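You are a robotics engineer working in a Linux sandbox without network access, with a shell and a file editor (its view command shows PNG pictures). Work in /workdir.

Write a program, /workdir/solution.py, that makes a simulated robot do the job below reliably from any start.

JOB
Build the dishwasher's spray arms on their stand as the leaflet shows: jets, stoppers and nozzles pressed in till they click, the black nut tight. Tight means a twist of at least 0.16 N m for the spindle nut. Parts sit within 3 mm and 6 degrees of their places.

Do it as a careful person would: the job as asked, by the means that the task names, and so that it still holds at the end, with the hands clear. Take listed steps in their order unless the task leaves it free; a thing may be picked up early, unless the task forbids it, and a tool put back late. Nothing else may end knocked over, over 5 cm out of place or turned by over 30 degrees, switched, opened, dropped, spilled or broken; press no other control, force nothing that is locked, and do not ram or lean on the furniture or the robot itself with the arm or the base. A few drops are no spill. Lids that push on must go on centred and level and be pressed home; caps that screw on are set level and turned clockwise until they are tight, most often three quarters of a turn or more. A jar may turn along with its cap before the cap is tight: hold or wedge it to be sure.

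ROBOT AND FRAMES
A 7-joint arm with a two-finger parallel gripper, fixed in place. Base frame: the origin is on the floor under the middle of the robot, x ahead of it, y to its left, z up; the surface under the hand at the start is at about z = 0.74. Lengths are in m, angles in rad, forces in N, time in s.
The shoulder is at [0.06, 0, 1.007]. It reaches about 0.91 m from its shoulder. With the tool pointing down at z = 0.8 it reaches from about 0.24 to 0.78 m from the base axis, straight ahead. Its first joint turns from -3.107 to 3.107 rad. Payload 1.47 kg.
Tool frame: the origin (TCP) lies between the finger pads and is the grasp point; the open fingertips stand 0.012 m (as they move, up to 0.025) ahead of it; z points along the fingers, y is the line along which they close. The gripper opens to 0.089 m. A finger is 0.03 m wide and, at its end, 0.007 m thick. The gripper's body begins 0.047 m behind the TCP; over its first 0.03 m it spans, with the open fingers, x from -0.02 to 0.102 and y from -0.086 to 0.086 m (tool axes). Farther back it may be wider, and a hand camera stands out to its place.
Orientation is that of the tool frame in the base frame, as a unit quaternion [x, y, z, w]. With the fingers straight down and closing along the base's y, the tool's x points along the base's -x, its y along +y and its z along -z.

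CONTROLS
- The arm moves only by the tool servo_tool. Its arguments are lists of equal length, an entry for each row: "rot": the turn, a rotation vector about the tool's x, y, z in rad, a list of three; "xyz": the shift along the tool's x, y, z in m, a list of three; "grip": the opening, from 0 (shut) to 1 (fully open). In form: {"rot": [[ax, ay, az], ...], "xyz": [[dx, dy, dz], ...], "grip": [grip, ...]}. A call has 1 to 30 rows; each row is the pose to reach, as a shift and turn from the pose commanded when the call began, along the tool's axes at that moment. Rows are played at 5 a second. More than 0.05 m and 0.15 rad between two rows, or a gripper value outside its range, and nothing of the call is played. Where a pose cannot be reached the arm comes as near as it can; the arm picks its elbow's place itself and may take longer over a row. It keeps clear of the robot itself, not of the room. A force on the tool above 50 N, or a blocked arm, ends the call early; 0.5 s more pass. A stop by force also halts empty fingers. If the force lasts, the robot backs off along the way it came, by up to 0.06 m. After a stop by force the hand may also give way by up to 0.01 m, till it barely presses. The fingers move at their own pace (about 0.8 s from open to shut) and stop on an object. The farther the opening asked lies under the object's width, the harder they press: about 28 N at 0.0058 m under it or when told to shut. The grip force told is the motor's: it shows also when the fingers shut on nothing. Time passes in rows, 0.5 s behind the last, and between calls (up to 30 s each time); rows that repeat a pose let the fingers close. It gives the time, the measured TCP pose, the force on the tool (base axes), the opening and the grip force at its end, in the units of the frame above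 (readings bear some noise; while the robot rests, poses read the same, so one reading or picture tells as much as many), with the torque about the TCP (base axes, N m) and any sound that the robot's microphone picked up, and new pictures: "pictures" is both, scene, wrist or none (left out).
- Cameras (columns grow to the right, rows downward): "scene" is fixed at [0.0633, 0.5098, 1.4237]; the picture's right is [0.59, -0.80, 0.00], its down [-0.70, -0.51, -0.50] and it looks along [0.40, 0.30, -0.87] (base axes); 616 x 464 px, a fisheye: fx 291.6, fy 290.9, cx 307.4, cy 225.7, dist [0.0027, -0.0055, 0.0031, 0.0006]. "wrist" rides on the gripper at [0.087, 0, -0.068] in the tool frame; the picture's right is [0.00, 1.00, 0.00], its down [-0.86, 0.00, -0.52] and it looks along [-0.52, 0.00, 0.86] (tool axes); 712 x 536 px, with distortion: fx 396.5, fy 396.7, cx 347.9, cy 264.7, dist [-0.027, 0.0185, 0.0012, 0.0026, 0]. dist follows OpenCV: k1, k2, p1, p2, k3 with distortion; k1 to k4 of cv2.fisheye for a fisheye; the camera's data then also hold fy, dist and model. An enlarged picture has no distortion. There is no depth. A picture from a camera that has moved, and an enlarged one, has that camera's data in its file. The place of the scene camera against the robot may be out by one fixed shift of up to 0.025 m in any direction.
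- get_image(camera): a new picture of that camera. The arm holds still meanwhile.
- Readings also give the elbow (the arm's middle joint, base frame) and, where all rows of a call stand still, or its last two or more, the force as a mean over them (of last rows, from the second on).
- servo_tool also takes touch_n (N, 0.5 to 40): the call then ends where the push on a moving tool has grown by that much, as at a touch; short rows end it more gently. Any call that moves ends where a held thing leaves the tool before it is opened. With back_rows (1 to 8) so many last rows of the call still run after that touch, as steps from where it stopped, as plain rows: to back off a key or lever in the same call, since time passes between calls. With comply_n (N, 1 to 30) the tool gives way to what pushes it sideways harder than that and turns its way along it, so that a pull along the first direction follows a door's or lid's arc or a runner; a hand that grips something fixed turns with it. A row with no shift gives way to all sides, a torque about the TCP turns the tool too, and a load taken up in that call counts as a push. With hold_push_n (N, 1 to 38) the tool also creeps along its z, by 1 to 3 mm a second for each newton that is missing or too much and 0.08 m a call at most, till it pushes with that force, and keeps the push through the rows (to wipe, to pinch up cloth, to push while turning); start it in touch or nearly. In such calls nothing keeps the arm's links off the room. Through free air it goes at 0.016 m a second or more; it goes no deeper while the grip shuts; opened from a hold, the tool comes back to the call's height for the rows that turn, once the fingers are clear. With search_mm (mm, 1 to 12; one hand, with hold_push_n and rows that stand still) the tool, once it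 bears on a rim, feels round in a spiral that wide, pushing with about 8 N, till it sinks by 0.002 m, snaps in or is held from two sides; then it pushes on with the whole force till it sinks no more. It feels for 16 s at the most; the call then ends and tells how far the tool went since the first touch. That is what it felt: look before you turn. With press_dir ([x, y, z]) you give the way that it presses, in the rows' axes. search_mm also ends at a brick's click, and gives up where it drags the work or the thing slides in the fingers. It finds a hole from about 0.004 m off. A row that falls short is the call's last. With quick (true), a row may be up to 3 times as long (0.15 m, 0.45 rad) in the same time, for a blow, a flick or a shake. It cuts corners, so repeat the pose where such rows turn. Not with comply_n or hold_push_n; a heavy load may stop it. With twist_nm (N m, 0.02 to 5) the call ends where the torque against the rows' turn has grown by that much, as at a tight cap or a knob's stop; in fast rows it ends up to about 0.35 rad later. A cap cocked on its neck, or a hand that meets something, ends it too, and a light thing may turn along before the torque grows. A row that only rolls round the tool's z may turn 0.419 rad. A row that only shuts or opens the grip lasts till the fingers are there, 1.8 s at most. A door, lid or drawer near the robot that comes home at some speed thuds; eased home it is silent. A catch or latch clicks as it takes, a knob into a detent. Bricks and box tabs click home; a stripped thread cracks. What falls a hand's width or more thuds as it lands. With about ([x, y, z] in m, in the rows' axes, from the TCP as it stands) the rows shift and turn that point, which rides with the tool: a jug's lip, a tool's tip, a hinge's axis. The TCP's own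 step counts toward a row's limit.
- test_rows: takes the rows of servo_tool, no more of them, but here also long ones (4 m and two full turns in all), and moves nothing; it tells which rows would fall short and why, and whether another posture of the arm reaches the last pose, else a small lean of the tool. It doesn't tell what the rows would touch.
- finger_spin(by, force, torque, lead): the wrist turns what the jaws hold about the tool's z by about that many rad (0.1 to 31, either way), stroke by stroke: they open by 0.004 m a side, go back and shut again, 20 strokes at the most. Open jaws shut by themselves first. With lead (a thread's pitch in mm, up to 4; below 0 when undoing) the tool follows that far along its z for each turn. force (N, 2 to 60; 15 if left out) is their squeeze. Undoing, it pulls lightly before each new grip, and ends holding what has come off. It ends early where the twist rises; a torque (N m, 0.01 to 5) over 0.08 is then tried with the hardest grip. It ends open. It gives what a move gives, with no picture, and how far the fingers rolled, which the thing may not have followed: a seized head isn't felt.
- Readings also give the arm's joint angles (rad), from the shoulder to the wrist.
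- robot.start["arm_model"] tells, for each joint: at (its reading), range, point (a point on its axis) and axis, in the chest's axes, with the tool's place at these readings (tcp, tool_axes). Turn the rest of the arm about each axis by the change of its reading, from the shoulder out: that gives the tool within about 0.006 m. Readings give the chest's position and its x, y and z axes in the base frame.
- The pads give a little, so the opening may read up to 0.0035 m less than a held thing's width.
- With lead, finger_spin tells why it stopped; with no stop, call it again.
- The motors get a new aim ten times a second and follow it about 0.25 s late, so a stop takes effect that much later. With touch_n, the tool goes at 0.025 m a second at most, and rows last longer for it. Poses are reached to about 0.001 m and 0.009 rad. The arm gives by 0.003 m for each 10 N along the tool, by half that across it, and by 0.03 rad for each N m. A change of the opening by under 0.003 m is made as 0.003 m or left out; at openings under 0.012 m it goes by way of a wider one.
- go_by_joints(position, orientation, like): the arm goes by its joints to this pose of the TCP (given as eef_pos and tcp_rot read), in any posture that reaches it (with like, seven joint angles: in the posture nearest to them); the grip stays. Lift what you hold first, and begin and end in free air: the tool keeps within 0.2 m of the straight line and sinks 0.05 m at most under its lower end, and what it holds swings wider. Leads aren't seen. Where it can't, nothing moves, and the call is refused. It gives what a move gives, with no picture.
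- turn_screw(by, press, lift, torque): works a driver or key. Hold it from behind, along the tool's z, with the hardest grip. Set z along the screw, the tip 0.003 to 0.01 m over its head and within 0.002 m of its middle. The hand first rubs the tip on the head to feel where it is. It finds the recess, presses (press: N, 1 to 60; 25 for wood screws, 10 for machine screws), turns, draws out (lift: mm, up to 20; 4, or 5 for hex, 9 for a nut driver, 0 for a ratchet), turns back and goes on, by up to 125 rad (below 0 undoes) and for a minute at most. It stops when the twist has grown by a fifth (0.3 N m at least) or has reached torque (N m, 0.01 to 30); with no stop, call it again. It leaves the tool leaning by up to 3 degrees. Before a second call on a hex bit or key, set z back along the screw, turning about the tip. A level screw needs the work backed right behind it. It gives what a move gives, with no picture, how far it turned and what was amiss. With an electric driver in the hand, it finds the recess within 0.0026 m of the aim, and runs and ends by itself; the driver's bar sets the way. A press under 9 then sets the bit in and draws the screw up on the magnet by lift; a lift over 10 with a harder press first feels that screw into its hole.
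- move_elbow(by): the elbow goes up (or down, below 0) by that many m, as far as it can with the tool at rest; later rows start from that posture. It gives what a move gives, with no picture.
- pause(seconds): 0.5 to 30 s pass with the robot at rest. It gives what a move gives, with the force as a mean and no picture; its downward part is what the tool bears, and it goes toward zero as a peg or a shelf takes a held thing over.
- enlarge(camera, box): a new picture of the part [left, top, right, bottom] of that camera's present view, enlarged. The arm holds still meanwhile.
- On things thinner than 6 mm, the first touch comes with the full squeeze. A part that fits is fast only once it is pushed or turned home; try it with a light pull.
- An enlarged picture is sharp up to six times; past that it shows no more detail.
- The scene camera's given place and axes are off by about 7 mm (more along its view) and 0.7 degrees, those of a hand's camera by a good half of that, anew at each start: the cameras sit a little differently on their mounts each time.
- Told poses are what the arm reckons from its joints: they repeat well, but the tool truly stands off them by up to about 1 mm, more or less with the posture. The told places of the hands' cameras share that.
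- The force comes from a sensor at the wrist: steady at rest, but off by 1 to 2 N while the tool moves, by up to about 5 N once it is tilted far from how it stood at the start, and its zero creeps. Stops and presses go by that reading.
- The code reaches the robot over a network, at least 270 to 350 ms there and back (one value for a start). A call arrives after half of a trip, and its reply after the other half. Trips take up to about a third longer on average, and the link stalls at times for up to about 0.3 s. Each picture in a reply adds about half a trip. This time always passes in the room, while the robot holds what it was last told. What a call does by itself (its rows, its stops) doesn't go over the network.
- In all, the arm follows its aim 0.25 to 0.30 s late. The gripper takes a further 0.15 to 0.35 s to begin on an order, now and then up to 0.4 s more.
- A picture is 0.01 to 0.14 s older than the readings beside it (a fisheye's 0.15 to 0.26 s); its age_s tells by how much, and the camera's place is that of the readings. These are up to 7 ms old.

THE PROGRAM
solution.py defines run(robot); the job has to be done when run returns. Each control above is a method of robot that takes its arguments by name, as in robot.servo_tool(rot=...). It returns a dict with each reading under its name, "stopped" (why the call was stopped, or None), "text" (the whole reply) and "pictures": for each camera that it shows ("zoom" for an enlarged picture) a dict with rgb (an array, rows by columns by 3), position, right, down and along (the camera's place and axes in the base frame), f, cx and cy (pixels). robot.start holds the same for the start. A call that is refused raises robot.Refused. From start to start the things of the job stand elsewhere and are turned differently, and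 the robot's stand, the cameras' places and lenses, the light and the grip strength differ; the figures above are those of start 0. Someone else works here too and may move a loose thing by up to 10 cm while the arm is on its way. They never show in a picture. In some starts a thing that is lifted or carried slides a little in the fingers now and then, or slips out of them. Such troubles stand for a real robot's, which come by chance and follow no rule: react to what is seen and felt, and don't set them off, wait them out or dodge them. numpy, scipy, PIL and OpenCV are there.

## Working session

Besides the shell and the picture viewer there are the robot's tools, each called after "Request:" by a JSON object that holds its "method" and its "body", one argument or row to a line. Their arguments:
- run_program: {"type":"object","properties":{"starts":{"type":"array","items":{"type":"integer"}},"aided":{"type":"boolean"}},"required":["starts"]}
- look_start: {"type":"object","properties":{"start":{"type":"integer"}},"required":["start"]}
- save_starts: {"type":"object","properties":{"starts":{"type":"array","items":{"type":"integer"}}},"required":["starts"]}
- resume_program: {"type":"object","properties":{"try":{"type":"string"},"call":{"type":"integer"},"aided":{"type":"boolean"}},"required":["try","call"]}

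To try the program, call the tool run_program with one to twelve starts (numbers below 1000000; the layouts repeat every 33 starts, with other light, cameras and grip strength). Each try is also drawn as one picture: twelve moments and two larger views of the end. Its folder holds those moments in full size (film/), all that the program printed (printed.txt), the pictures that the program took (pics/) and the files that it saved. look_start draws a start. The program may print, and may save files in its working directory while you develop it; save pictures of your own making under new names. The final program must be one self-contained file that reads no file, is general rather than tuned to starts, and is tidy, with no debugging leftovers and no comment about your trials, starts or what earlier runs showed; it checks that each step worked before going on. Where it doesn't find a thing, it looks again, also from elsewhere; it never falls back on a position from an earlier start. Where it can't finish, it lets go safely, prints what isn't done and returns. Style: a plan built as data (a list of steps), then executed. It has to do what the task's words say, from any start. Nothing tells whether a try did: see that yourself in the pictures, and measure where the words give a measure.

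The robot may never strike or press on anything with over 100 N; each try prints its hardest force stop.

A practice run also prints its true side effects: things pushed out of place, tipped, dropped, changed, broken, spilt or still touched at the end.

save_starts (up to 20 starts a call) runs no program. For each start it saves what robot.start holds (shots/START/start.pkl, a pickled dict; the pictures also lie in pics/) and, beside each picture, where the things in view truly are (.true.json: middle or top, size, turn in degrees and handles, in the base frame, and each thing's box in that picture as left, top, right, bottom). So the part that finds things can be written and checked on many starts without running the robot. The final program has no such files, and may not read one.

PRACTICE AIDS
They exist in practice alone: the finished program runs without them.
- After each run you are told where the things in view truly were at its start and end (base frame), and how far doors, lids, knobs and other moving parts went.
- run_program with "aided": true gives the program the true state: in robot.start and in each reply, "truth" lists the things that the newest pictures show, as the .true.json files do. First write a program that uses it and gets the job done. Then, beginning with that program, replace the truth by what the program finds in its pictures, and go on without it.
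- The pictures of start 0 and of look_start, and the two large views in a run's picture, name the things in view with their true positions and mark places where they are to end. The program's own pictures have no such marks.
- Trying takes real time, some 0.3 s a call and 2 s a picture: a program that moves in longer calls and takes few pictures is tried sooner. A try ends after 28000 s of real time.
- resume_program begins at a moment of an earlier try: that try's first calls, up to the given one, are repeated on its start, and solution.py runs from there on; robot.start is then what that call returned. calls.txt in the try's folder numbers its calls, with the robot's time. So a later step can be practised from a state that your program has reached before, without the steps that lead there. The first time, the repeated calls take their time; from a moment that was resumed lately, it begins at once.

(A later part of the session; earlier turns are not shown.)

```bash
cd /workdir; cat src/h_job.py
```

```text
# ---------------------------------------------------------------------------------------------
# Fetching parts
# ---------------------------------------------------------------------------------------------

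SURVEY_HEIGHT, LOOK_HEIGHT = 0.42, 0.26
SURVEY = ((-0.25, -0.12), (-0.33, 0.08), (0.0, 0.08), (0.33, 0.08), (0.25, -0.12))
WIDER_SURVEY = ((0.55, -0.15), (0.6, 0.1), (0.35, 0.3), (0.15, 0.0), (0.0, -0.2), (-0.15, 0.0),
                (-0.35, 0.3), (-0.6, 0.1), (-0.55, -0.15))


class Fetcher:
    """Finds the parts, and takes them up in a grip from which they can be fitted."""

    def __init__(self, robot):
        self.arm = Arm(robot.start)
        self.hand, self.bench = Hand(robot, self.arm), Bench(self.arm.shoulder)
        self.planner = Planner(self.arm, self.bench)
        self.tried = []             # the places where a part has been gone for

    def travel(self, reaches, what):
        """Goes to the first of the poses that there is a way to."""
        hand = self.hand
        for reach in islice(reaches, 5):
            routes = self.planner.carrying_routes(hand.joints, reach.posture, hand.held.centre) if hand.held else []
            if hand.go(reach.posture, self.bench.obstacles(), routes):
                return reach
        raise Mishap(f"there is no way to {what}")

    def look(self, target, height):
        self.travel(self.planner.viewpoints(target, height), "a point of view")
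        self.hand.open_to(FULL_OPENING)
        return self.hand.picture()

    def look_round(self, spots):
        """Views of spots that are given along and across the stand."""
        stand, views = self.bench.stand, []
        for along, across in spots:
            try:
                views.append(self.look(stand.centre + along * stand.axis + across * stand.across, SURVEY_HEIGHT))
            except Mishap:
                self.hand.shift(0.02 * UP)
        return views

    def find_stand(self):
        hand, shoulder, views = self.hand, self.arm.shoulder, []
        heading = self.planner.outward(hand.place)
        for swing in (0.0, 0.55, -0.55, 1.1, -1.1, -1.65):
            views.append(self.look(shoulder + 0.47 * level(heading + np.copysign(1, heading) * swing), 0.46))
            hand.optics.table_tint = table_tint(views)
            stand, score = Chart(views, shoulder, 0.9).locate(PLATE)
            if score > 0.7:
                break
        else:
            raise Mishap("the stand isn't to be seen")
        if stand.across @ (stand.centre - shoulder) < 0:
            stand.axis = -stand.axis
        self.bench.stand = stand
        views += self.look_round(SURVEY)
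        hand.optics.table_tint, hand.optics.mount = table_tint(views), find_mount(views)
        self.bench.read_survey(views)
        self.measure_stand()

    def measure_stand(self):
        """The plate's direction and, from several sides, the place of the spindle."""
        hand, bench, sightings = self.hand, self.bench, []
        view = self.look(bench.stand.centre, 0.3)
        near, _ = Chart([view], bench.stand.centre, 0.25, cell=0.002).refine(bench.stand)
        stand = measure_stand(view, near)
        top = at_height(stand.centre, BOSS_TOP)
        for side in (0, 1, -1):
            if side:
                self.travel(self.planner.viewpoints(top, 0.3, side * np.array([1.5, 1.2, 0.9])), "a point of view")
            view = hand.zoom(top, 0.04)
            boss = find_rim(view, top, BOSS_RADIUS, 0.01, 0.0004)
            if boss is None:
                raise Mishap("the stand's spindle isn't to be seen")
            sightings.append((view, boss))
        bench.stand = Thing(PLATE, at_height(square_mount(hand.optics, sightings), PLATE.height / 2), stand.axis)

    def see_rinse_arm(self):
        """Measures which way the rinse arm points; it turns freely on the spindle."""
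        arm = self.bench.arm_on_stand(RINSE_ARM)
        axis = measure_rinse_arm(self.look(arm.centre, 0.38), arm)
        if axis is None:
            raise Mishap("the rinse arm isn't to be seen")
        self.bench.rinse_axis = axis
        return replace(arm, axis=axis)

    def survey(self, wanted=None):
        """Looks over the whole table, and farther round if a wanted kind of part doesn't show."""
        if RINSE_ARM in dict(STACK[:self.bench.stacked]):
            self.see_rinse_arm()
        views = self.look_round(SURVEY)
        self.bench.read_survey(views)
        if wanted is not None and not self.bench.loose(wanted):
            self.bench.read_survey(views + self.look_round(WIDER_SURVEY))

    def find(self, kind):
        """The loose part of a kind that is easiest to take."""
        if not self.bench.loose(kind):
            self.survey(kind)
        parts = self.bench.loose(kind)
        if not parts:
            raise Mishap(f"no {kind.name} is to be seen")
        return self.choose(parts, lambda part: not self.planner.has_grip(part, ready=True))

    def choose(self, parts, is_hard):
        """Of the parts least often gone for, an easy one near the stand."""
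        part = min(parts, key=lambda part: (self.tries(part), is_hard(part),
                                            apart(part.centre, self.bench.stand.centre)))
        self.tried.append(part.centre)
        return part

    def tries(self, part):
        return sum(apart(part.centre, place) < 0.012 for place in self.tried)

    def review(self, part):
        """The part and its neighbours as they lie now, from above."""
        bench = self.bench
        view = self.look(part.centre, 0.36 if isinstance(part.kind, Slab) else LOOK_HEIGHT)
        if bench.slab_moved(view):
            raise Mishap("things have been moved")
        bench.note_parts(view, 0.22)
        if isinstance(part.kind, Slab):
            bench.slabs[part.kind] = Chart([view], part.centre, 0.25, cell=0.002).refine(part)[0]
        now = min(bench.loose(part.kind), key=lambda other: apart(other.centre, part.centre), default=None)
        if now is None or apart(now.centre, part.centre) > 0.12:
            raise Mishap(f"the {part.kind.name} isn't where it was")
        if isinstance(now.kind, Round):
            self.refit(now, None)
        return now

    def refit(self, part, axes):
        """Measures the part in an enlarged picture, if it shows; it may rest along any of the axes."""
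        bench, kind = self.bench, part.kind
        view = self.hand.zoom(part.centre, 0.04)
        if isinstance(kind, Round):
            hidden = bench.lookalikes(kind)
            if share_shown(view, part, hidden) < 0.65:
                return
            fitted, score = fit_part(view, kind, part.centre, bench.support(part.centre), hidden, axes)
            if score < 0.55:
                raise Mishap(f"the {kind.name} isn't where it was")
            part.centre, part.axis, part.seen_from = fitted.centre, fitted.axis, fitted.seen_from
        if isinstance(kind, Slab) or not (kind.stem or part.lying):
            half = thickness(kind) / 2 * UP
            top = find_rim(view, part.centre + half, kind.face, 0.012 if isinstance(kind, Slab) else 0.004)
            if top is not None:
                part.centre = top - half
            elif isinstance(kind, Slab):
                raise Mishap(f"the {kind.name} isn't where it was")

    def hover_over(self, part):
        """Brings the open fingers over the part.  Returns the grip that they are set for."""
        hand = self.hand
        for _ in range(3):
            first = next(self.planner.grips(part), None)
            if first is None:
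                break
            hand.open_to(first.opening)
            came_by = self.travel(self.planner.grips(part), f"the {part.kind.name}")
            self.refit(part, [part.axis])
            for grip in islice(self.planner.grips(part), 12):
                if (grip.hold.ready >= came_by.hold.ready and np.abs(grip.posture - came_by.posture).max() < 0.3
                        and np.linalg.norm(rotvec(grip.axes.T @ came_by.axes)) < 0.3):
                    hand.move(grip.place + HOVER * UP, grip.axes, grip.opening)
                    return grip
        raise Mishap(f"the fingers find no room at the {part.kind.name}")

    def go_down(self, grip):
        """Lowers the open fingers, feeling to both sides for a way past what they touch."""
        hand = self.hand
        for aside in (0.0, 0.0015, -0.0015, 0.003, -0.003):
            place = grip.place + aside * grip.axes[:, 1] * [1, 1, 0]
            if aside:
                hand.move(at_height(place, hand.aim[2]))
            if not hand.move(place, touch_n=4):
                return
            low_enough = hand.place[2] < place[2] + 0.0015
            hand.move(at_height(hand.aim, hand.place[2] + (0.001 if low_enough else 0.004)))
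            if low_enough:
                return
        raise Mishap("the fingers met something")

    def pick_up(self, part):
        hand, kind = self.hand, part.kind
        grip = self.hover_over(part)
        self.go_down(grip)
        hand.move(opening=0.0)
        if hand.opening < 0.004 or (grip.hold.ready and not -0.004 < hand.opening - grip.hold.width < 0.003):
            hand.open_to(grip.opening)
            raise Mishap(f"the fingers missed the {kind.name}")
        place, in_plane = at_height(grip.place, hand.aim[2]), np.array([1, 0, 1])
        axis = UP if isinstance(kind, Slab) else part.axis
        hand.held = Held(part, grip, (part.centre - place) @ grip.axes * in_plane,
                         unit(axis @ grip.axes * in_plane + [1e-9, 0, 0]), (surface(part) - place) @ grip.axes)
        self.bench.remove(part)
        out = self.planner.way_out(part)
        if (out.any() and hand.shift(out + 0.003 * UP, touch_n=15)) or hand.shift(HOVER * UP, touch_n=15):
            hand.move(place, step=0.005)
            hand.open_to(grip.opening)
            raise Mishap(f"the {kind.name} catches on something")

    def put_down(self):
        """Lays the held part on a free spot, where it is easy to take."""
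        hand, held = self.hand, self.hand.held
        landing = self.travel(self.planner.landings(held.part, held.grip), "a free spot")
        hand.move(landing.place + 0.02 * UP)
        hand.move(landing.place - 0.001 * UP, touch_n=2.5)
        hand.move(at_height(hand.aim, hand.place[2] + 0.0005))
        hand.open_to(max(held.grip.opening, hand.opening + 0.008))
        self.bench.add(landing.outcome)
        hand.shift(HOVER * UP, step=0.015)
        return landing.outcome

    def make_room(self, part):
        """Puts away the nearest neighbour of a part that the fingers can't get at."""
        others = [other for other in self.bench.parts
                  if other is not part and apart(other.centre, part.centre) < 0.08]
        for other in sorted(others, key=lambda other: apart(other.centre, part.centre)):
            if self.planner.has_grip(other):
                self.pick_up(other)
                self.put_down()
                return

    def take(self, kind):
        part = self.find(kind)
        for _ in range(4):
            part = self.review(part)
            if not self.planner.has_grip(part):
                self.make_room(part)
            self.pick_up(part)
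            if self.hand.held.grip.hold.ready:
                return self.hand.held
            part = self.put_down()
        raise Mishap(f"the {kind.name} can't be gripped for fitting")

    def clear_stand(self):
        """Moves the parts that the spray arms would cover."""
        bench, planner = self.bench, self.planner
        bench.note_parts(self.look(bench.stand.centre, 0.3), 0.27)
        for _ in range(len(bench.parts)):
            covered = [part for part in bench.parts if apart(part.centre, bench.stand.centre) < 0.27
                       and self.tries(part) < 4 and not planner.has_grip(part, STACKED_BEFORE[part.kind], easy=True)]
            if not covered:
                return
            part = self.review(self.choose(covered, lambda part: not planner.has_grip(part, easy=True)))
            if planner.has_grip(part):
                self.pick_up(part)
                self.put_down()
            else:
                self.make_room(part)

    def recover(self):
        """Gets clear after a mishap, empties the fingers and looks at all anew."""
        hand = self.hand
        hand.shift(np.clip(0.17 - hand.place[2], 0.0, HOVER) * UP, step=0.015)
        if hand.held is not None:
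            self.put_down()
        if self.bench.chart is not None:
            self.survey()

    def let_go(self):
        """Sets a part that is still held down on whatever is under it."""
        hand = self.hand
        if hand.held is not None:
            hand.move(at_height(hand.aim, 0.02), touch_n=2.5)
            hand.open_to(hand.opening + 0.01)
            hand.shift(HOVER * UP, step=0.015)


# ---------------------------------------------------------------------------------------------
# Fitting parts
# ---------------------------------------------------------------------------------------------

FIRM_PUSH = 33                  # more newtons than any peg needs


class Builder(Fetcher):
    """Fits the parts to the stand."""

    last_taken = None           # the entry of STACK that was last in the fingers; it may have slid down by itself

    def check_held(self, view=None):
        """Brings the held part's place in the fingers up to date."""
        hand, held = self.hand, self.hand.held
        top, kind = held.centre + held.half, held.part.kind
        view = view or hand.zoom(hand.place + hand.axes @ top, kind.face + 0.014)
        found = measure_held(view, top, held.axis, top_rims(kind))
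        if found is None:
            raise Mishap(f"the {kind.name} doesn't sit right in the fingers")
        slide, axis, ray = found[0] - top, found[1], unit(top - CAMERA_PLACE)
        aside = slide - (slide @ ray) * ray
        if np.arccos(min(axis @ held.axis, 1.0)) > 0.08:
            held.axis = unit(axis * [1, 0, 1])
        trust = 1.0 if np.linalg.norm(aside) > 0.0015 else 0.7 * isinstance(kind, Round)
        held.centre = top + aside + trust * (slide - aside) - held.half

    def give_way(self):
        """Yields to what pushes or cocks the held part on the spindle.  Returns whether anything did."""
        hand, flat = self.hand, np.array([1, 1, 0])
        bore = hand.aim_axes @ hand.held.centre
        cocking = (hand.torque - hand.rest_torque - np.cross(bore, hand.push)) * flat
        cocked, pushed = np.linalg.norm(cocking) > 0.12, np.linalg.norm(hand.push * flat) > 1.5
        swing = turn(0.015 * unit(cocking)) if cocked else np.eye(3)
        hand.move(hand.aim + bore - swing @ bore + GIVE * hand.push, swing @ hand.aim_axes)
        return cocked or pushed

    def slide(self, height):
        """Moves the held part's foot along the spindle to a height.  Returns whether it got there."""
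        hand = self.hand
        sense = np.sign(height - hand.foot[2])
        for _ in range(7):
            goal = height + 0.002 * sense - (hand.aim_axes @ hand.held.foot)[2]
            touched = hand.move(at_height(hand.aim, goal), step=0.004, touch_n=5)
            short = sense * (height - hand.foot[2])
            if not touched or short < 0.0015:
                return True
            hand.shift(0.002 * sense * UP, rest=2)
            blocked = -sense * hand.push[2] > 4 and sense * (height - hand.foot[2]) > short - 0.001
            if not self.give_way() and blocked:
                break
        return short < 0.0025

    def over_spindle(self, kind, seat):
        """Holds the part upright just over the spindle.  Returns the height to lower it to."""
        hand, held = self.hand, self.hand.held
        reach = self.travel(self.planner.spindle_poses(kind, held.foot, seat), "the spindle")
        self.check_held()
        axes = reach.axes @ turn([0, held.upright_lean, 0])
        foot = axes @ held.foot
        hand.move(at_height(self.bench.stand.centre, SPINDLE_TOP + 0.006) - foot, axes)
        hand.tare()
        return max(seat, self.planner.lowest_over_spindle(kind) + foot[2])

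    def stack(self, index):
        """Puts a part of the stack over the spindle and lowers it to its seat."""
        hand, bench, (kind, seat) = self.hand, self.bench, STACK[index]
        seat += NUT_TRAVEL * (kind is NUT)
        if self.last_taken == index and self.is_seated(kind, seat):
            bench.stacked = index + 1
            self.survey()
            return
        self.take(kind)
        self.last_taken = index
        height = self.over_spindle(kind, seat)
        home = self.slide(height)
        if not home and self.slide(SPINDLE_TOP + 0.02):
            raise Mishap(f"the {kind.name} doesn't go down the spindle")
        hand.move(at_height(hand.aim, hand.place[2]))
        hand.open_to(hand.opening + 0.012)
        hand.move(at_height(hand.aim, SPINDLE_TOP + 0.06), step=0.015)
        if not ((home and height < seat + 0.002) or self.is_seated(kind, seat)):
            raise Mishap(f"the {kind.name} isn't on its seat")
        bench.stacked = index + 1

    def is_seated(self, kind, seat):
        """Whether a part that the fingers didn't lead all the way is on its seat."""
        top = at_height(self.bench.stand.centre, seat + thickness(kind))
        if seat > BOSS_TOP:
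            return abs(self.feel_top(top)) < 0.0025
        for twist in (None, 1.0, -1.0, 0.0):
            if twist is not None:
                self.travel(self.planner.viewpoints(top + 0.05 * self.bench.stand.axis, 0.25, [twist]), "the spindle")
            rim = find_rim(self.hand.zoom(top, 0.03), top, kind.face, 0.002, least_score=0.3)
            if rim is not None and apart(rim, top) < 0.0025:
                return True
        return False

    def feel_top(self, top):
        """How far over a point the stack ends, felt with a finger on each side of the spindle."""
        hand, planner, opening = self.hand, self.planner, 0.017
        hand.open_to(opening)
        poses = planner.from_above(top, planner.headings(top), opening, SPINDLE_TOP + 0.045 - top[2])
        reach = self.travel(poses, "the spindle")
        hover = hand.aim
        hand.move(reach.place - 0.004 * UP, reach.axes, step=0.004, touch_n=3)
        rise = hand.place[2] - reach.place[2]
        hand.move(hover, reach.axes, step=0.015)
        return rise

    def tighten_nut(self):
        hand, top = self.hand, at_height(self.bench.stand.centre, NUT_SEAT + NUT.length)
        rise = self.feel_top(top)
        if rise < -0.0025:
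            raise Mishap("the nut isn't on the spindle")
        hand.open_to(2 * NUT.radius + 0.012)
        hand.move(at_height(hand.aim, NUT_SEAT + rise + 0.005 + fingertip(2 * NUT.radius)), step=0.01)
        for _ in range(1 + int(rise / 0.0033)):
            if hand.spin(by=14, force=15, torque=0.25, lead=1.5):
                break
        hand.move(opening=0.0, rest=2)
        free = hand.torque[2]
        for _ in range(25):
            hand.move(axes=hand.aim_axes @ turn([0, 0, 0.012]), rest=2)
            tight = hand.torque[2] - free > NUT_TORQUE + 0.08
            if tight:
                break
        hand.open_to(0.05)
        hand.shift(HOVER * UP, step=0.015)
        if not tight or self.feel_top(top) > 0.0025:
            raise Mishap("the nut isn't tight on its seat")

    def square_rinse_arm(self, tolerance):
        """Turns the rinse arm till it lies crosswise."""
        hand, bench = self.hand, self.bench
        for _ in range(7):
            arm = self.see_rinse_arm()
            axis = arm.axis
            off = wrap(2 * (bearing(bench.stand.across) - bearing(axis))) / 2
            if abs(off) < tolerance:
                return
            ends = [at_height(arm.centre + side * np.mean(RINSE_ARM.holes) * axis, RINSE_SEAT + 0.004)
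                    for side in (-1, 1)]
            reach = self.travel((reach for end in ends for reach in self.planner.from_above(
                end, [bearing(axis), bearing(-axis)], 0.04)), "the rinse arm")
            hand.open_to(0.04)
            hand.move(reach.place, step=0.015)
            hand.open_to(RINSE_ARM.width + 0.0015)
            for angle in np.linspace(0, np.clip(off, -0.45, 0.45), 4)[1:]:
                swing = turn(angle * UP)
                hand.move(arm.centre + swing @ (reach.place - arm.centre), swing @ reach.axes, step=0.003)
            bench.rinse_axis = swing @ axis
            hand.open_to(0.04)
            hand.shift(HOVER * UP, step=0.015)
        raise Mishap("the rinse arm doesn't stay crosswise")

    def aim_peg(self, reach, arm_kind, distance):
        """Brings the held peg over its hole.  Returns the hole's place."""
        hand, held = self.hand, self.hand.held
        hole = self.bench.hole(arm_kind, distance)
        hole = find_rim(hand.zoom(hole, 0.03), hole, arm_kind.mouth, 0.012 if arm_kind.tipping else 0.004)
        if hole is not None:
            hand.move(hole + 0.015 * UP - reach.axes @ held.foot, reach.axes)
            view = hand.zoom(hole + 0.018 * UP, 0.022)
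            hole = find_rim(view, hole, arm_kind.mouth, 0.003)
            self.check_held(view)
        if hole is None:
            raise Mishap("the hole isn't to be seen")
        if -held.foot[0] - PAD_HALF_WIDTH < held.part.kind.stem_length - 0.002:
            raise Mishap(f"the {held.part.kind.name} has slid too far into the fingers")
        return hole

    def bear_down(self, force):
        for _ in range(6):
            if self.hand.push[2] > force:
                return
            self.hand.shift(-0.001 * UP, rest=2)

    def press(self, floor, force, sway=0.0):
        """Pushes down till there is a click, easing whatever binds.  Returns whether there was one."""
        hand, clicks = self.hand, self.hand.clicks
        while hand.clicks <= clicks:
            if hand.push[2] > force or hand.place[2] < floor:
                return False
            hand.shift(GIVE / 2 * hand.push * [1, 1, 0] - 0.002 * UP, rest=2, sway=sway)
        return True

    def insert_peg(self, hole, upright, arm_kind):
        """Leads the held peg into the hole and presses it.  Returns whether it clicked.

        An arm that tips would swing away from a touch on the hole's edge, so there the peg is set
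        down beside the hole, leaning as the arm will, and is slid in.
        """
        hand, outward = self.hand, level(bearing(hole - self.bench.stand.centre))
        sink = arm_kind.tipping * apart(hole, self.bench.stand.centre)
        axes = turn(arm_kind.tipping * np.cross(UP, outward)) @ upright
        mouth = hole - axes @ hand.held.foot - sink * UP
        hand.move(mouth - 0.006 * outward * bool(sink) + (sink + 0.004) * UP, axes)
        hand.tare()
        if sink:
            hand.move(at_height(hand.aim, mouth[2] - 0.001), step=0.003, rest=2)
            self.bear_down(2.5)
            hand.shift(0.01 * outward - 0.001 * UP, step=0.0015, rest=1)
            hand.move(at_height(mouth, hand.aim[2] - 0.001), step=0.002, rest=2)
        else:
            hand.move(mouth - 0.005 * UP, step=0.003, rest=2)
        floor, sway = mouth[2] - hand.held.part.kind.stem_length - 0.002 - sink / 2, 0.0007 * bool(sink)
        return self.press(floor, 11, sway) or (
            hand.place[2] < mouth[2] - 0.002 - sink / 5 and self.press(floor, 19, sway))

    def peg_depth(self, hole, arm_kind):
        """Eases the push and measures how deep the held peg is in the hole."""
        hand = self.hand
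        for _ in range(5):
            if hand.push[2] > 5:
                hand.shift(GIVE * (hand.push - 3 * UP), rest=2)
        self.check_held()
        sink = arm_kind.tipping * apart(hole, self.bench.stand.centre)
        return hole[2] - sink - hand.foot[2]

    def set_peg(self, peg, arm_kind, distance):
        """Takes a peg and puts it into its hole, as far as the grip on it allows."""
        hand, bench = self.hand, self.bench
        held = self.take(peg)
        reach = self.travel(self.planner.peg_poses(arm_kind, distance, held.foot, held.upright_lean, peg), "the hole")
        hover = hand.aim
        for _ in range(3):
            hole = self.aim_peg(reach, arm_kind, distance)
            upright = tool_axes(bearing(reach.axes[:, 2]), held.upright_lean)
            clicks = hand.clicks
            depth = peg.stem_length if self.insert_peg(hole, upright, arm_kind) else self.peg_depth(hole, arm_kind)
            if depth > 0.004:
                break
            hand.move(at_height(hand.aim, reach.place[2] + 0.025), step=0.002)
            hand.move(hover, reach.axes)
        else:
            raise Mishap(f"the {peg.name} doesn't go into its hole")
        bench.pegs[arm_kind, distance] = False
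        hand.move(hole - (depth + 0.0015) * UP - upright @ held.foot, upright, step=0.002, rest=2)
        hand.shift(GIVE / 2 * hand.push)
        hand.open_to(2 * peg.radius + 0.006)
        hand.shift(0.03 * UP, step=0.01)
        hand.move(hover + 0.02 * UP)
        bench.pegs[arm_kind, distance] = hand.clicks > clicks

    def press_home(self, peg, arm_kind, distance):
        """Presses a peg that stands in its hole with the shut fingertips."""
        hand, bench = self.hand, self.bench
        top = bench.hole(arm_kind, distance) + (peg.length - peg.stem_length) * UP
        outward, sink = level(bearing(top - bench.stand.centre)), arm_kind.tipping * abs(distance)
        headings = bearing(outward) + np.pi / 2 * np.arange(4)
        reach = self.travel(self.planner.from_above(top, headings), f"the {peg.name}")
        axes = turn(arm_kind.tipping * np.cross(UP, outward)) @ reach.axes
        place = top + 0.03 * arm_kind.tipping * outward - fingertip(0.0) * axes[:, 2]
        hand.move(place + 0.012 * UP, axes, opening=0.0, step=0.01)
        hand.tare()
        clicks = hand.clicks
        hand.move(place + (0.002 - sink) * UP, step=0.002, rest=2)
        self.press(place[2] - 1.5 * sink - 0.004, FIRM_PUSH)
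        firm, rise = hand.push[2] > FIRM_PUSH, hand.place[2] + sink - place[2]
        hand.move(place + 0.005 * UP, step=0.002)
        hand.shift(HOVER * UP)
        if hand.clicks > clicks or (firm and rise < 0.002):
            bench.pegs[arm_kind, distance] = True
        else:
            if not firm:
                del bench.pegs[arm_kind, distance]
            raise Mishap(f"the {peg.name} doesn't click in")

    def fit_peg(self, peg, arm_kind, distance):
        for stage, due in ((self.set_peg, None), (self.press_home, False)):
            if self.bench.pegs.get((arm_kind, distance)) is due:
                if arm_kind is RINSE_ARM:
                    self.square_rinse_arm(0.1)
                stage(peg, arm_kind, distance)


# ---------------------------------------------------------------------------------------------
# The plan
# ---------------------------------------------------------------------------------------------


@dataclass(frozen=True)
class Step:
    name: str
    action: object
    arguments: tuple = ()


def make_plan():
    def stacking(*indices):
        return [Step(f"put the {STACK[index][0].name} on the spindle", Builder.stack, (index,))
                for index in indices]

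    def pegs(peg, arm, distances):
        return [Step(f"press a {peg.name} into the {arm.name} at {side * distance:+.3f} m",
                     Builder.fit_peg, (peg, arm, side * distance))
                for distance in distances for side in (-1, 1)]

    clearing = Step("clear the stand", Builder.clear_stand)
    return [Step("find the stand and the parts", Builder.find_stand),
            clearing, *stacking(0),
            clearing, *stacking(1),
            *pegs(JET, WASH_ARM, WASH_ARM.holes[:-1]),
            *pegs(STOPPER, WASH_ARM, WASH_ARM.holes[-1:]),
            *stacking(2),
            clearing, *stacking(3, 4, 5),
            Step("tighten the nut", Builder.tighten_nut),
            *pegs(NOZZLE, RINSE_ARM, RINSE_ARM.holes),
            Step("leave the rinse arm crosswise", Builder.square_rinse_arm, (0.035,))]


def attempt(builder, step, tries=5):
    """Does a step, trying again after a mishap.  Returns whether it is done."""
    for count in range(tries + 1):
        try:
            if count:
                builder.recover()
            if count < tries:
                step.action(builder, *step.arguments)
                return True
        except (Mishap, builder.hand.robot.Refused) as mishap:
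            print(f"{step.name}: {mishap}")
    return False


def run(robot):
    builder, plan = Builder(robot), make_plan()
    for index, step in enumerate(plan):
        if not attempt(builder, step):
            print("Not done:", "; ".join(left.name for left in plan[index:]))
            attempt(builder, Step("let go", Builder.let_go), tries=1)
            return
    print("The spray arms are built.")
```

```bash
cd /workdir; cat src/f_grips.py; cat src/g_hand.py
```

```text
# ---------------------------------------------------------------------------------------------
# Choosing grips and poses
# ---------------------------------------------------------------------------------------------

HOVER = 0.06
SHOULDER_GAP = 0.003            # how much of a peg's head stays below the pads
ARM_GRIP_OFFSET = {WASH_ARM: 0.04, RINSE_ARM: 0.035}
ALLOWANCES = ((0.005, 0.002, 0.003), (0.003, 0.0015, 0.003), (0.002, 0.0005, 0.0018))   # play, margin, bite
TIP_OVER = 0.57                 # a part is tipped over by going from this lean to the opposite one


@dataclass
class Reach:
    """A pose of the tool, and the posture from which it is approached."""
    place: np.ndarray
    axes: np.ndarray
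    posture: np.ndarray


@dataclass
class Hold:
    """A way to take a part: `point` on it is to lie `shift` along the pads from their middle."""
    heading: float
    width: float
    point: np.ndarray
    shift: float = 0.0
    lean: float = 0.0
    roll: float = 0.0
    ready: bool = False         # whether the part can be fitted straight from this hold
    easy: bool = True


@dataclass
class Grip(Reach):
    hold: Hold
    opening: float


@dataclass
class Landing(Reach):
    outcome: Thing              # how the part will lie


def bite(point, opening):
    """How deep a point in the tool's frame lies within the pads' outline."""
    x = abs(point[0]) - (PAD_HALF_WIDTH - PAD_CORNER)
    z = point[2] - (fingertip(opening) - PAD_CORNER)
    return PAD_CORNER - np.hypot(max(x, 0), max(z, 0)) - min(max(x, z), 0)


def is_toppled(part):
    """Pegs are gripped lying and the other parts standing."""
    return isinstance(part.kind, Round) and part.lying != bool(part.kind.stem)


def surface(thing):
    """Points on a thing, for keeping it clear while it is carried."""
    kind = thing.kind
    if isinstance(kind, Round):
        return np.concatenate(shells(kind, thing.centre, thing.axis))[::2]
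    local = grid(span(-kind.length / 2, kind.length / 2, 0.015), [-kind.width / 2, kind.width / 2],
                 [-kind.height / 2])
    return thing.centre + local @ np.array([thing.axis, thing.across, UP])


class Planner:
    """Finds poses that the arm can reach without touching anything."""

    def __init__(self, arm, bench):
        self.arm, self.bench = arm, bench

    def outward(self, place):
        return bearing(place - self.arm.shoulder)

    def headings(self, place, step=0.35):
        """All headings, those that leave the wrist least twisted first."""
        twists = sorted(np.arange(-8 * 0.35, 8.1 * 0.35, step), key=abs)
        return [self.outward(place) + twist for twist in twists]

    def reaches(self, place, axes, opening, obstacles, approach=HOVER * UP):
        """The ways to bring the hand to a pose from `place + approach`."""
        if obstacles.clears(place + body_points(round(opening, 3)) @ axes.T, 0.004):
            for q in self.arm.postures(place, axes):
                before = self.arm.follows(q, place + approach, axes)
                if before is not None and all(self.arm.links_clear(end, obstacles) for end in (q, before)):
                    yield Reach(place, axes, before)

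    def viewpoints(self, target, height, twists=(0.0, 0.5, -0.5)):
        """Poses from which the camera looks down on a place, from as nearly above as can be."""
        obstacles, heading = self.bench.obstacles(), self.outward(target)
        distance = apart(target, self.arm.shoulder)
        for back, up, twist in product((0.0, 0.05, 0.1, 0.16, 0.24), (0.0, 0.05), twists):
            camera = at_height(target, height + up) + (max(distance - back, 0.34) - distance) * level(heading)
            lean = CAMERA_DOWN + 0.7 * np.arctan2(back, height)
            axes = tool_axes(heading + twist, lean)
            place = camera - axes @ CAMERA_PLACE
            if obstacles.clears(place + hand_points(FULL_OPENING) @ axes.T, 0.025):
                yield from self.reaches(place, axes, FULL_OPENING, obstacles, 0 * UP)

    def holds(self, part):
        """The ways to take a part, the best first."""
        kind, direction = part.kind, bearing(part.axis)
        if isinstance(kind, Slab):
            for roll, extra, side in product((0.0, 0.08, -0.08, 0.16, -0.16), (0.0, 0.008, 0.016), (0, np.pi)):
                yield Hold(direction + side, kind.width, part.centre, -ARM_GRIP_OFFSET[kind] - extra,
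                           roll=roll, ready=True)
            return
        if part.lying:
            plain = [Hold(direction + side, 2 * kind.radius, part.centre + 0.002 * part.axis) for side in (0, np.pi)]
        else:
            plain = [Hold(heading, 2 * kind.radius, part.centre + 0.2 * kind.length * UP)
                     for heading in self.headings(part.centre)]
        awkward = plain
        if part.lying and kind.stem:
            edge = part.centre + (kind.stem_length + SHOULDER_GAP - kind.length / 2) * part.axis
            for roll in (0.0, 0.08, -0.08):
                yield Hold(direction, 2 * kind.radius, edge, -PAD_HALF_WIDTH, -kind.grip_lean, roll, True)
            awkward = [replace(h, point=part.centre + d * part.axis) for d in (0.007, -0.007) for h in plain]
            plain += [Hold(direction + side, kind.length, part.centre) for side in (np.pi / 2, -np.pi / 2)]
            awkward += plain
        elif is_toppled(part):
            for lean, shift, hold in product((-TIP_OVER, TIP_OVER), (0.0, 0.003, -0.003), plain):
                yield replace(hold, lean=lean, shift=shift)
        else:
            yield from (replace(hold, ready=True) for hold in plain)
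        leans = (0.3, -0.3, 0.55, -0.55, 0.8, 0.95)
        poses = [(0.0, 0.0), (0.0, 0.009), (0.0, -0.009)] + [(lean, -0.01 * np.sign(lean)) for lean in leans]
        corners_only = list(product((0.0, *leans), (0.012, -0.012)))
        tiers = [(plain, poses, (0.0, 0.3, -0.3), (0.0,)),
                 (awkward, poses + corners_only, (0.0, 0.3, -0.3, 0.6, -0.6), (0.0, 0.16, -0.16))]
        for easy, (holds, poses, skews, rolls) in zip((True, False), tiers):
            for skew, roll, (lean, shift), hold in product(skews if part.lying else (0.0,), rolls, poses, holds):
                yield Hold(hold.heading + skew, hold.width + 0.012 * abs(skew), hold.point, shift, lean, roll,
                           easy=easy)

    def grip(self, part, hold, obstacles, play, margin, least_bite):
        """The grip that gives a hold, with the fingers as low as they can go, or None."""
        axes, opening = tool_axes(hold.heading, hold.lean, hold.roll), round(hold.width + 2 * play, 3)
        place = hold.point - axes @ [hold.shift, 0.0, fingertip(opening) - PAD_CORNER]
        lift = obstacles.depth(place + closing_points(opening, round(hold.width, 3)) @ axes.T, margin)
        place = place + (lift + (0.003 if part.kind is NUT else 0.001)) * UP
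        local = axes.T @ (hold.point - place)
        place = place + local[1] * axes[:, 1] * [1, 1, 0]
        if hold.ready:
            firm = fingertip(opening) - local[2] > (0.0027 if part.lying or part.kind is RING else 0.006)
        else:
            firm = bite(local, opening) > least_bite
        reach = next(self.reaches(place, axes, opening, obstacles), None) if firm else None
        return reach and Grip(**vars(reach), hold=hold, opening=opening)

    def grips(self, part, stacked=None, ready=False, easy=False):
        """The grips on a part, the best first, now or once `stacked` parts are on the spindle."""
        obstacles = self.bench.obstacles([part], stacked)
        for (is_ready, is_easy), holds in groupby(self.holds(part), lambda hold: (hold.ready, hold.easy)):
            if is_ready < ready or is_easy < easy:
                return
            for allowance, hold in product(ALLOWANCES, holds):
                grip = self.grip(part, hold, obstacles, *allowance)
                if grip is not None:
                    yield grip

    def has_grip(self, part, stacked=None, ready=False, easy=False):
        if easy and self.way_out(part, stacked).any():
            return False
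        return next(self.grips(part, stacked, ready, easy), None) is not None

    def way_out(self, part, stacked=None):
        """The least level shift that brings a part out from under the spray arms."""
        above = Obstacles([row for row in self.bench.built_blocks(stacked) if row[-1] > part.centre[2] + 0.01])
        shifts = (size * aside for size in span(0.0, 0.04, 0.003) for aside in circle(UP, 16))
        return next((shift for shift in shifts if above.depth(surface(part) + shift, 0.002) < 0.01), 0 * UP)

    def carrying_routes(self, start, goal, centre):
        """Routes for a held part, first those that keep it low and well in from the table's edge."""
        arm, bench, leeway = self.arm, self.bench, self.bench.leeway()
        here, there = arm.pose(start)[0], arm.pose(goal)[0]
        routes = list(arm.plain_routes(start, goal))
        for share, inward, height in product((0.3, 0.65, 1.0), (0.0, 0.05, 0.1, 0.16), (0.1, 0.14, 0.18, 0.23)):
            place = at_height(here + share * (there - here) + inward * bench.stand.across, height)
            turning = [arm.moved(q, place) for q in np.linspace(start, goal, 4)]
            routes += [turning, turning[1:], turning[:3], turning[1:3]]

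        def risk(route):
            way = [start, *route, goal]
            poses = [arm.pose(q) for a, b in zip(way, way[1:])
                     for q in np.linspace(a, b, 2 + int(np.linalg.norm(b - a) / 0.2))]
            track = np.array([tcp + tool @ centre for tcp, tool, *_ in poses])
            return np.exp(-bench.chart.patch.read(leeway, track) / (0.04 + 0.33 * np.abs(track[:, 2]))).sum()

        return sorted((route for route in routes if all(q is not None for q in route)), key=risk)

    def free_spots(self, near, without=()):
        """Places on the table that are easy to reach and stay clear of the work, the nearest first."""
        bench = self.bench
        spots = at_height(self.arm.shoulder, 0.0) + grid(span(-0.66, 0.66, 0.02), span(-0.66, 0.66, 0.02), [0.0])
        radius = np.hypot(*(spots - self.arm.shoulder)[:, :2].T)
        spots = spots[(radius > 0.32) & (radius < 0.66) & (bench.chart.patch.read(bench.chart.table, spots) > 0)]
        room = bench.obstacles(without, len(STACK)).distances(spots).min(1)
        cost = np.hypot(*(spots - near)[:, :2].T) - 8 * np.minimum(room, 0.06)
        return (spots[i] for i in np.argsort(cost) if room[i] > 0.028 and bench.on_table(spots[i], 0.05))

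    def landings(self, part, grip):
        """Poses in which to put a held part down so that it can be gripped for fitting."""
        kind, obstacles = part.kind, self.bench.obstacles()
        tipped = abs(grip.hold.lean) == TIP_OVER
        lean = -grip.hold.lean if tipped else grip.hold.lean
        held = (surface(part) - grip.place) @ grip.axes
        centre, axis = grip.axes.T @ (part.centre - grip.place), grip.axes.T @ part.axis
        for spot in islice(self.free_spots(part.centre), 60):
            for heading in self.headings(spot, 0.7):
                axes = tool_axes(heading, lean, grip.hold.roll)
                fingers = finger_points(grip.opening) @ axes.T
                place = at_height(spot - axes @ centre, -min((held @ axes.T)[:, 2].min(), fingers[:, 2].min() - 0.0008))
                pointing = axes @ axis
                pointing = level(bearing(pointing)) if abs(pointing[2]) < 0.7 else UP
                outcomes = [resting(kind, spot, side * pointing, 0.0) for side in ((1, -1) if tipped else (1,))]
                if not obstacles.clears(place + fingers + 0.004 * UP, 0.003):
                    continue
                reach = next(self.reaches(place, axes, grip.opening, obstacles), None)
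                if reach is not None and all(self.has_grip(p, len(STACK), not is_toppled(p)) for p in outcomes):
                    yield Landing(**vars(reach), outcome=outcomes[0])

    def from_above(self, point, headings, opening=0.0, hover=HOVER):
        """Poses with the fingertips straight down at a point."""
        obstacles = self.bench.obstacles()
        for heading in sorted(headings, key=lambda heading: abs(wrap(heading - self.outward(point)))):
            yield from self.reaches(point + fingertip(opening) * UP, tool_axes(heading), opening, obstacles, hover * UP)

    def lowest_over_spindle(self, kind):
        """How low the TCP may go with a part on the spindle, which passes between the fingers."""
        return 0.0 if isinstance(kind, Slab) else SPINDLE_TOP - 0.038

    def spindle_poses(self, kind, foot, seat):
        """Poses that hold a part on its seat; `foot` is the foot of its bore in the tool's frame."""
        bench = self.bench
        headings = self.headings(bench.stand.centre)
        if isinstance(kind, Slab):
            along = bearing(bench.stand.axis if kind is WASH_ARM else bench.stand.across)
            headings = sorted((along, along + np.pi), key=lambda heading: abs(wrap(heading - headings[0])))
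        for heading in headings:
            axes = tool_axes(heading)
            place = at_height(bench.stand.centre, seat) - axes @ foot
            hover = place + (SPINDLE_TOP + 0.025 - seat) * UP
            place[2] = max(place[2], self.lowest_over_spindle(kind))
            yield from self.reaches(place, axes, 0.05, bench.obstacles(), hover - place)

    def peg_poses(self, arm_kind, distance, tip, lean, peg):
        """Poses that hold a peg upright and home in a hole; `tip` is its tip in the tool's frame."""
        bench, found = self.bench, []
        hole, obstacles = bench.hole(arm_kind, distance), bench.obstacles()
        opening = round(2 * peg.radius + 0.006, 3)
        square = bearing(bench.arm_on_stand(arm_kind).across)
        for side, skew in product((0, np.pi), span(-1.1, 1.1, 0.1)):
            heading = square + side + skew
            axes = tool_axes(heading, lean)
            place = hole - peg.stem_length * UP - axes @ tip
            give = (0.012 if arm_kind is RINSE_ARM else 0.002) * UP
            if (obstacles.depth(place + finger_points(opening) @ axes.T, 0.002) > 0.003
                    or not obstacles.clears(place - give + body_points(opening) @ axes.T, 0.003)):
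                continue
            for reach in self.reaches(place, axes, opening, obstacles, 0.04 * UP):
                spare = np.min(np.abs(self.arm.limits - reach.posture[:, None]))
                found.append((abs(skew) + 0.5 * abs(reach.posture[2]) - 5 * min(spare, 0.25), reach))
        return [reach for _, reach in sorted(found, key=lambda entry: entry[0])]


# ---------------------------------------------------------------------------------------------
# Moving and looking
# ---------------------------------------------------------------------------------------------

GIVE = 0.0003                   # how far the arm gives for each newton
CARRY_STEP = 0.02               # how far a held part is carried in one row


@dataclass
class Held:
    """A part in the fingers.  Its middle, axis and surface are in the tool's frame."""
    part: Thing                 # as it lay
    grip: Grip
    centre: np.ndarray
    axis: np.ndarray
    points: np.ndarray

    @property
    def half(self):
        """From the middle to the top."""
        return self.axis * thickness(self.part.kind) / 2

    @property
    def foot(self):
        return self.centre - self.half

    @property
    def upright_lean(self):
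        """The lean of the tool at which the part stands upright."""
        return np.arctan2(self.axis[0], -self.axis[2])


class Hand:
    """The robot's controls, in terms of places and of the tool's axes."""

    def __init__(self, robot, arm):
        self.robot, self.arm, self.optics = robot, arm, Optics()
        self.lens = robot.start["pictures"]["wrist"]
        self.asked, self.held = FULL_OPENING, None
        self.clicks = 0             # catches heard to take, less those heard to let go
        self.read(robot.start)
        self.aim, self.aim_axes = self.place, self.axes
        self.zero_loads()

    @property
    def origin(self):
        return self.optics.table_height * UP

    @property
    def push(self):
        """The force on the tool, less the one that it had in free air."""
        return self.force - self.rest_force

    @property
    def foot(self):
        """Where the held part's foot is."""
        return self.place + self.axes @ self.held.foot

    def zero_loads(self):
        self.rest_force, self.rest_torque = self.force, self.torque

    def read(self, reply):
        self.place = np.array(reply["eef_pos"]) - self.origin
        self.axes = Rotation.from_quat(reply["tcp_rot"]).as_matrix()
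        self.joints, self.opening = np.array(reply["joint angles"]), reply["opening"]
        self.force, self.torque = np.array(reply["wrist_force"]), np.array(reply["torque"])
        self.stopped = reply.get("stopped") or ""
        heard = str(reply.get("heard", ""))
        self.clicks += heard.count("snap") + heard.count("click") - heard.count("pop")

    def take_note(self, reply, may_stop=False):
        """Reads a move's reply.  Returns whether the move ended early, as it may."""
        self.read(reply)
        if self.stopped:
            self.aim, self.aim_axes = self.place - GIVE * self.push * UP, self.axes
        if self.held is not None and (self.opening < 0.004 or "left the tool" in self.stopped):
            self.held = None
            raise Mishap("the part slipped out of the fingers")
        if self.stopped and (not may_stop or "limit" in self.stopped or "blocked" in self.stopped):
            raise Mishap(self.stopped)
        return bool(self.stopped)

    def play(self, poses, may_stop, **feeling):
        """Leads the tool through poses, five a second.  Returns whether that ended early, as it may."""
        reply = self.robot.servo_tool(rot=[rotvec(self.aim_axes.T @ axes).tolist() for _, axes in poses],
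                                      xyz=[((place - self.aim) @ self.aim_axes).tolist() for place, _ in poses],
                                      grip=[self.asked / FULL_OPENING] * len(poses), **feeling)
        self.aim, self.aim_axes = poses[-1]
        return self.take_note(reply, may_stop)

    def move(self, place=None, axes=None, opening=None, step=0.03, rest=0, sway=0.0, **feeling):
        """A straight move, which may end in a small level circle of radius `sway`.

        Returns whether what `feeling` asks for ended it early.
        """
        place = self.aim if place is None else place
        axes = self.aim_axes if axes is None else axes
        self.asked = self.asked if opening is None else min(opening, FULL_OPENING)
        shift, spin = place - self.aim, rotvec(self.aim_axes.T @ axes)
        count = np.ceil(max(np.linalg.norm(shift) / step, np.linalg.norm(spin) / 0.14, 1))
        after = [(place + sway * aside, axes) for aside in circle(UP, 7) if sway] + [(place, axes)] * rest
        way = [(self.aim + share * shift, self.aim_axes @ turn(share * spin))
               for share in np.linspace(0, 1, int(min(count, 30 - len(after))) + 1)[1:]]
        return self.play(way + after, bool(feeling), **feeling)

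    def shift(self, by, **options):
        return self.move(self.aim + by, **options)

    def open_to(self, opening):
        self.held = None
        if abs(opening - self.asked) > 0.001:
            self.move(opening=opening)

    def tare(self):
        self.move(rest=2)
        self.zero_loads()

    def spin(self, **options):
        """Turns what is in the jaws stroke by stroke.  Returns whether the twist ended it."""
        self.held = None
        self.take_note(self.robot.finger_spin(**options), True)
        self.aim, self.aim_axes, self.asked = self.place, self.axes, self.opening
        return bool(self.stopped)

    def go(self, posture, obstacles, routes=()):
        """Goes to a posture by the joints, round the obstacles.  Returns whether there was a way."""
        points = hand_points(self.opening)
        if self.held is not None:
            points = np.r_[points, self.held.points]
        for skipped in range(4):
            way = next(islice(self.arm.ways(self.joints, posture, points, obstacles, routes), skipped, None), None)
            if way is None:
                break
            if all((self.held is None and self.go_by_joints(q)) or self.glide(q) for q in way):
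                return True
        return False

    def go_by_joints(self, posture):
        place, axes = self.arm.pose(posture)[:2]
        try:
            reply = self.robot.go_by_joints(position=(place + self.origin).tolist(), like=posture.tolist(),
                                            orientation=Rotation.from_matrix(axes).as_quat().tolist())
        except self.robot.Refused:
            return False
        self.aim, self.aim_axes = place, axes
        self.take_note(reply)
        self.zero_loads()
        return True

    def glide(self, posture):
        """Goes the joints' way gently, led by the tool.  Returns whether the tool got there."""
        stages = np.linspace(self.joints, posture, 2 + int(np.abs(posture - self.joints).max() / 0.7))
        for start, end in zip(stages, stages[1:]):
            (here, facing), (there, axes) = self.arm.pose(start)[:2], self.arm.pose(end)[:2]
            count = max(np.linalg.norm(there - here) / CARRY_STEP, np.linalg.norm(rotvec(facing.T @ axes)) / 0.11)
            poses = [self.arm.pose(q)[:2] for q in np.linspace(start, end, min(int(count), 29) + 2)[1:]]
            fell_short = self.play(poses, True)
            if fell_short or np.abs(self.joints - end).max() > 0.35:
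                if not self.go_by_joints(end) and fell_short:
                    return False
        self.zero_loads()
        return True

    def picture(self):
        return View(self.robot.get_image(camera="wrist")["pictures"]["wrist"], self.optics, self.opening)

    def zoom(self, point, half):
        """An enlarged picture that reaches about `half` round a point."""
        ray = CAMERA_AXES.T @ (self.axes.T @ (point - self.place) - CAMERA_PLACE)
        size = np.array(self.lens["rgb"].shape[1::-1])
        reach = np.minimum(self.lens["f"] * half / ray[2] * size / size[1], size / 2)
        middle = self.lens["f"] * ray[:2] / ray[2] + [self.lens["cx"], self.lens["cy"]]
        middle = np.clip(middle, reach, size - reach)
        box = [int(edge) for edge in (*(middle - reach), *(middle + reach))]
        return View(self.robot.enlarge(camera="wrist", box=box)["pictures"]["zoom"], self.optics, self.opening)
```

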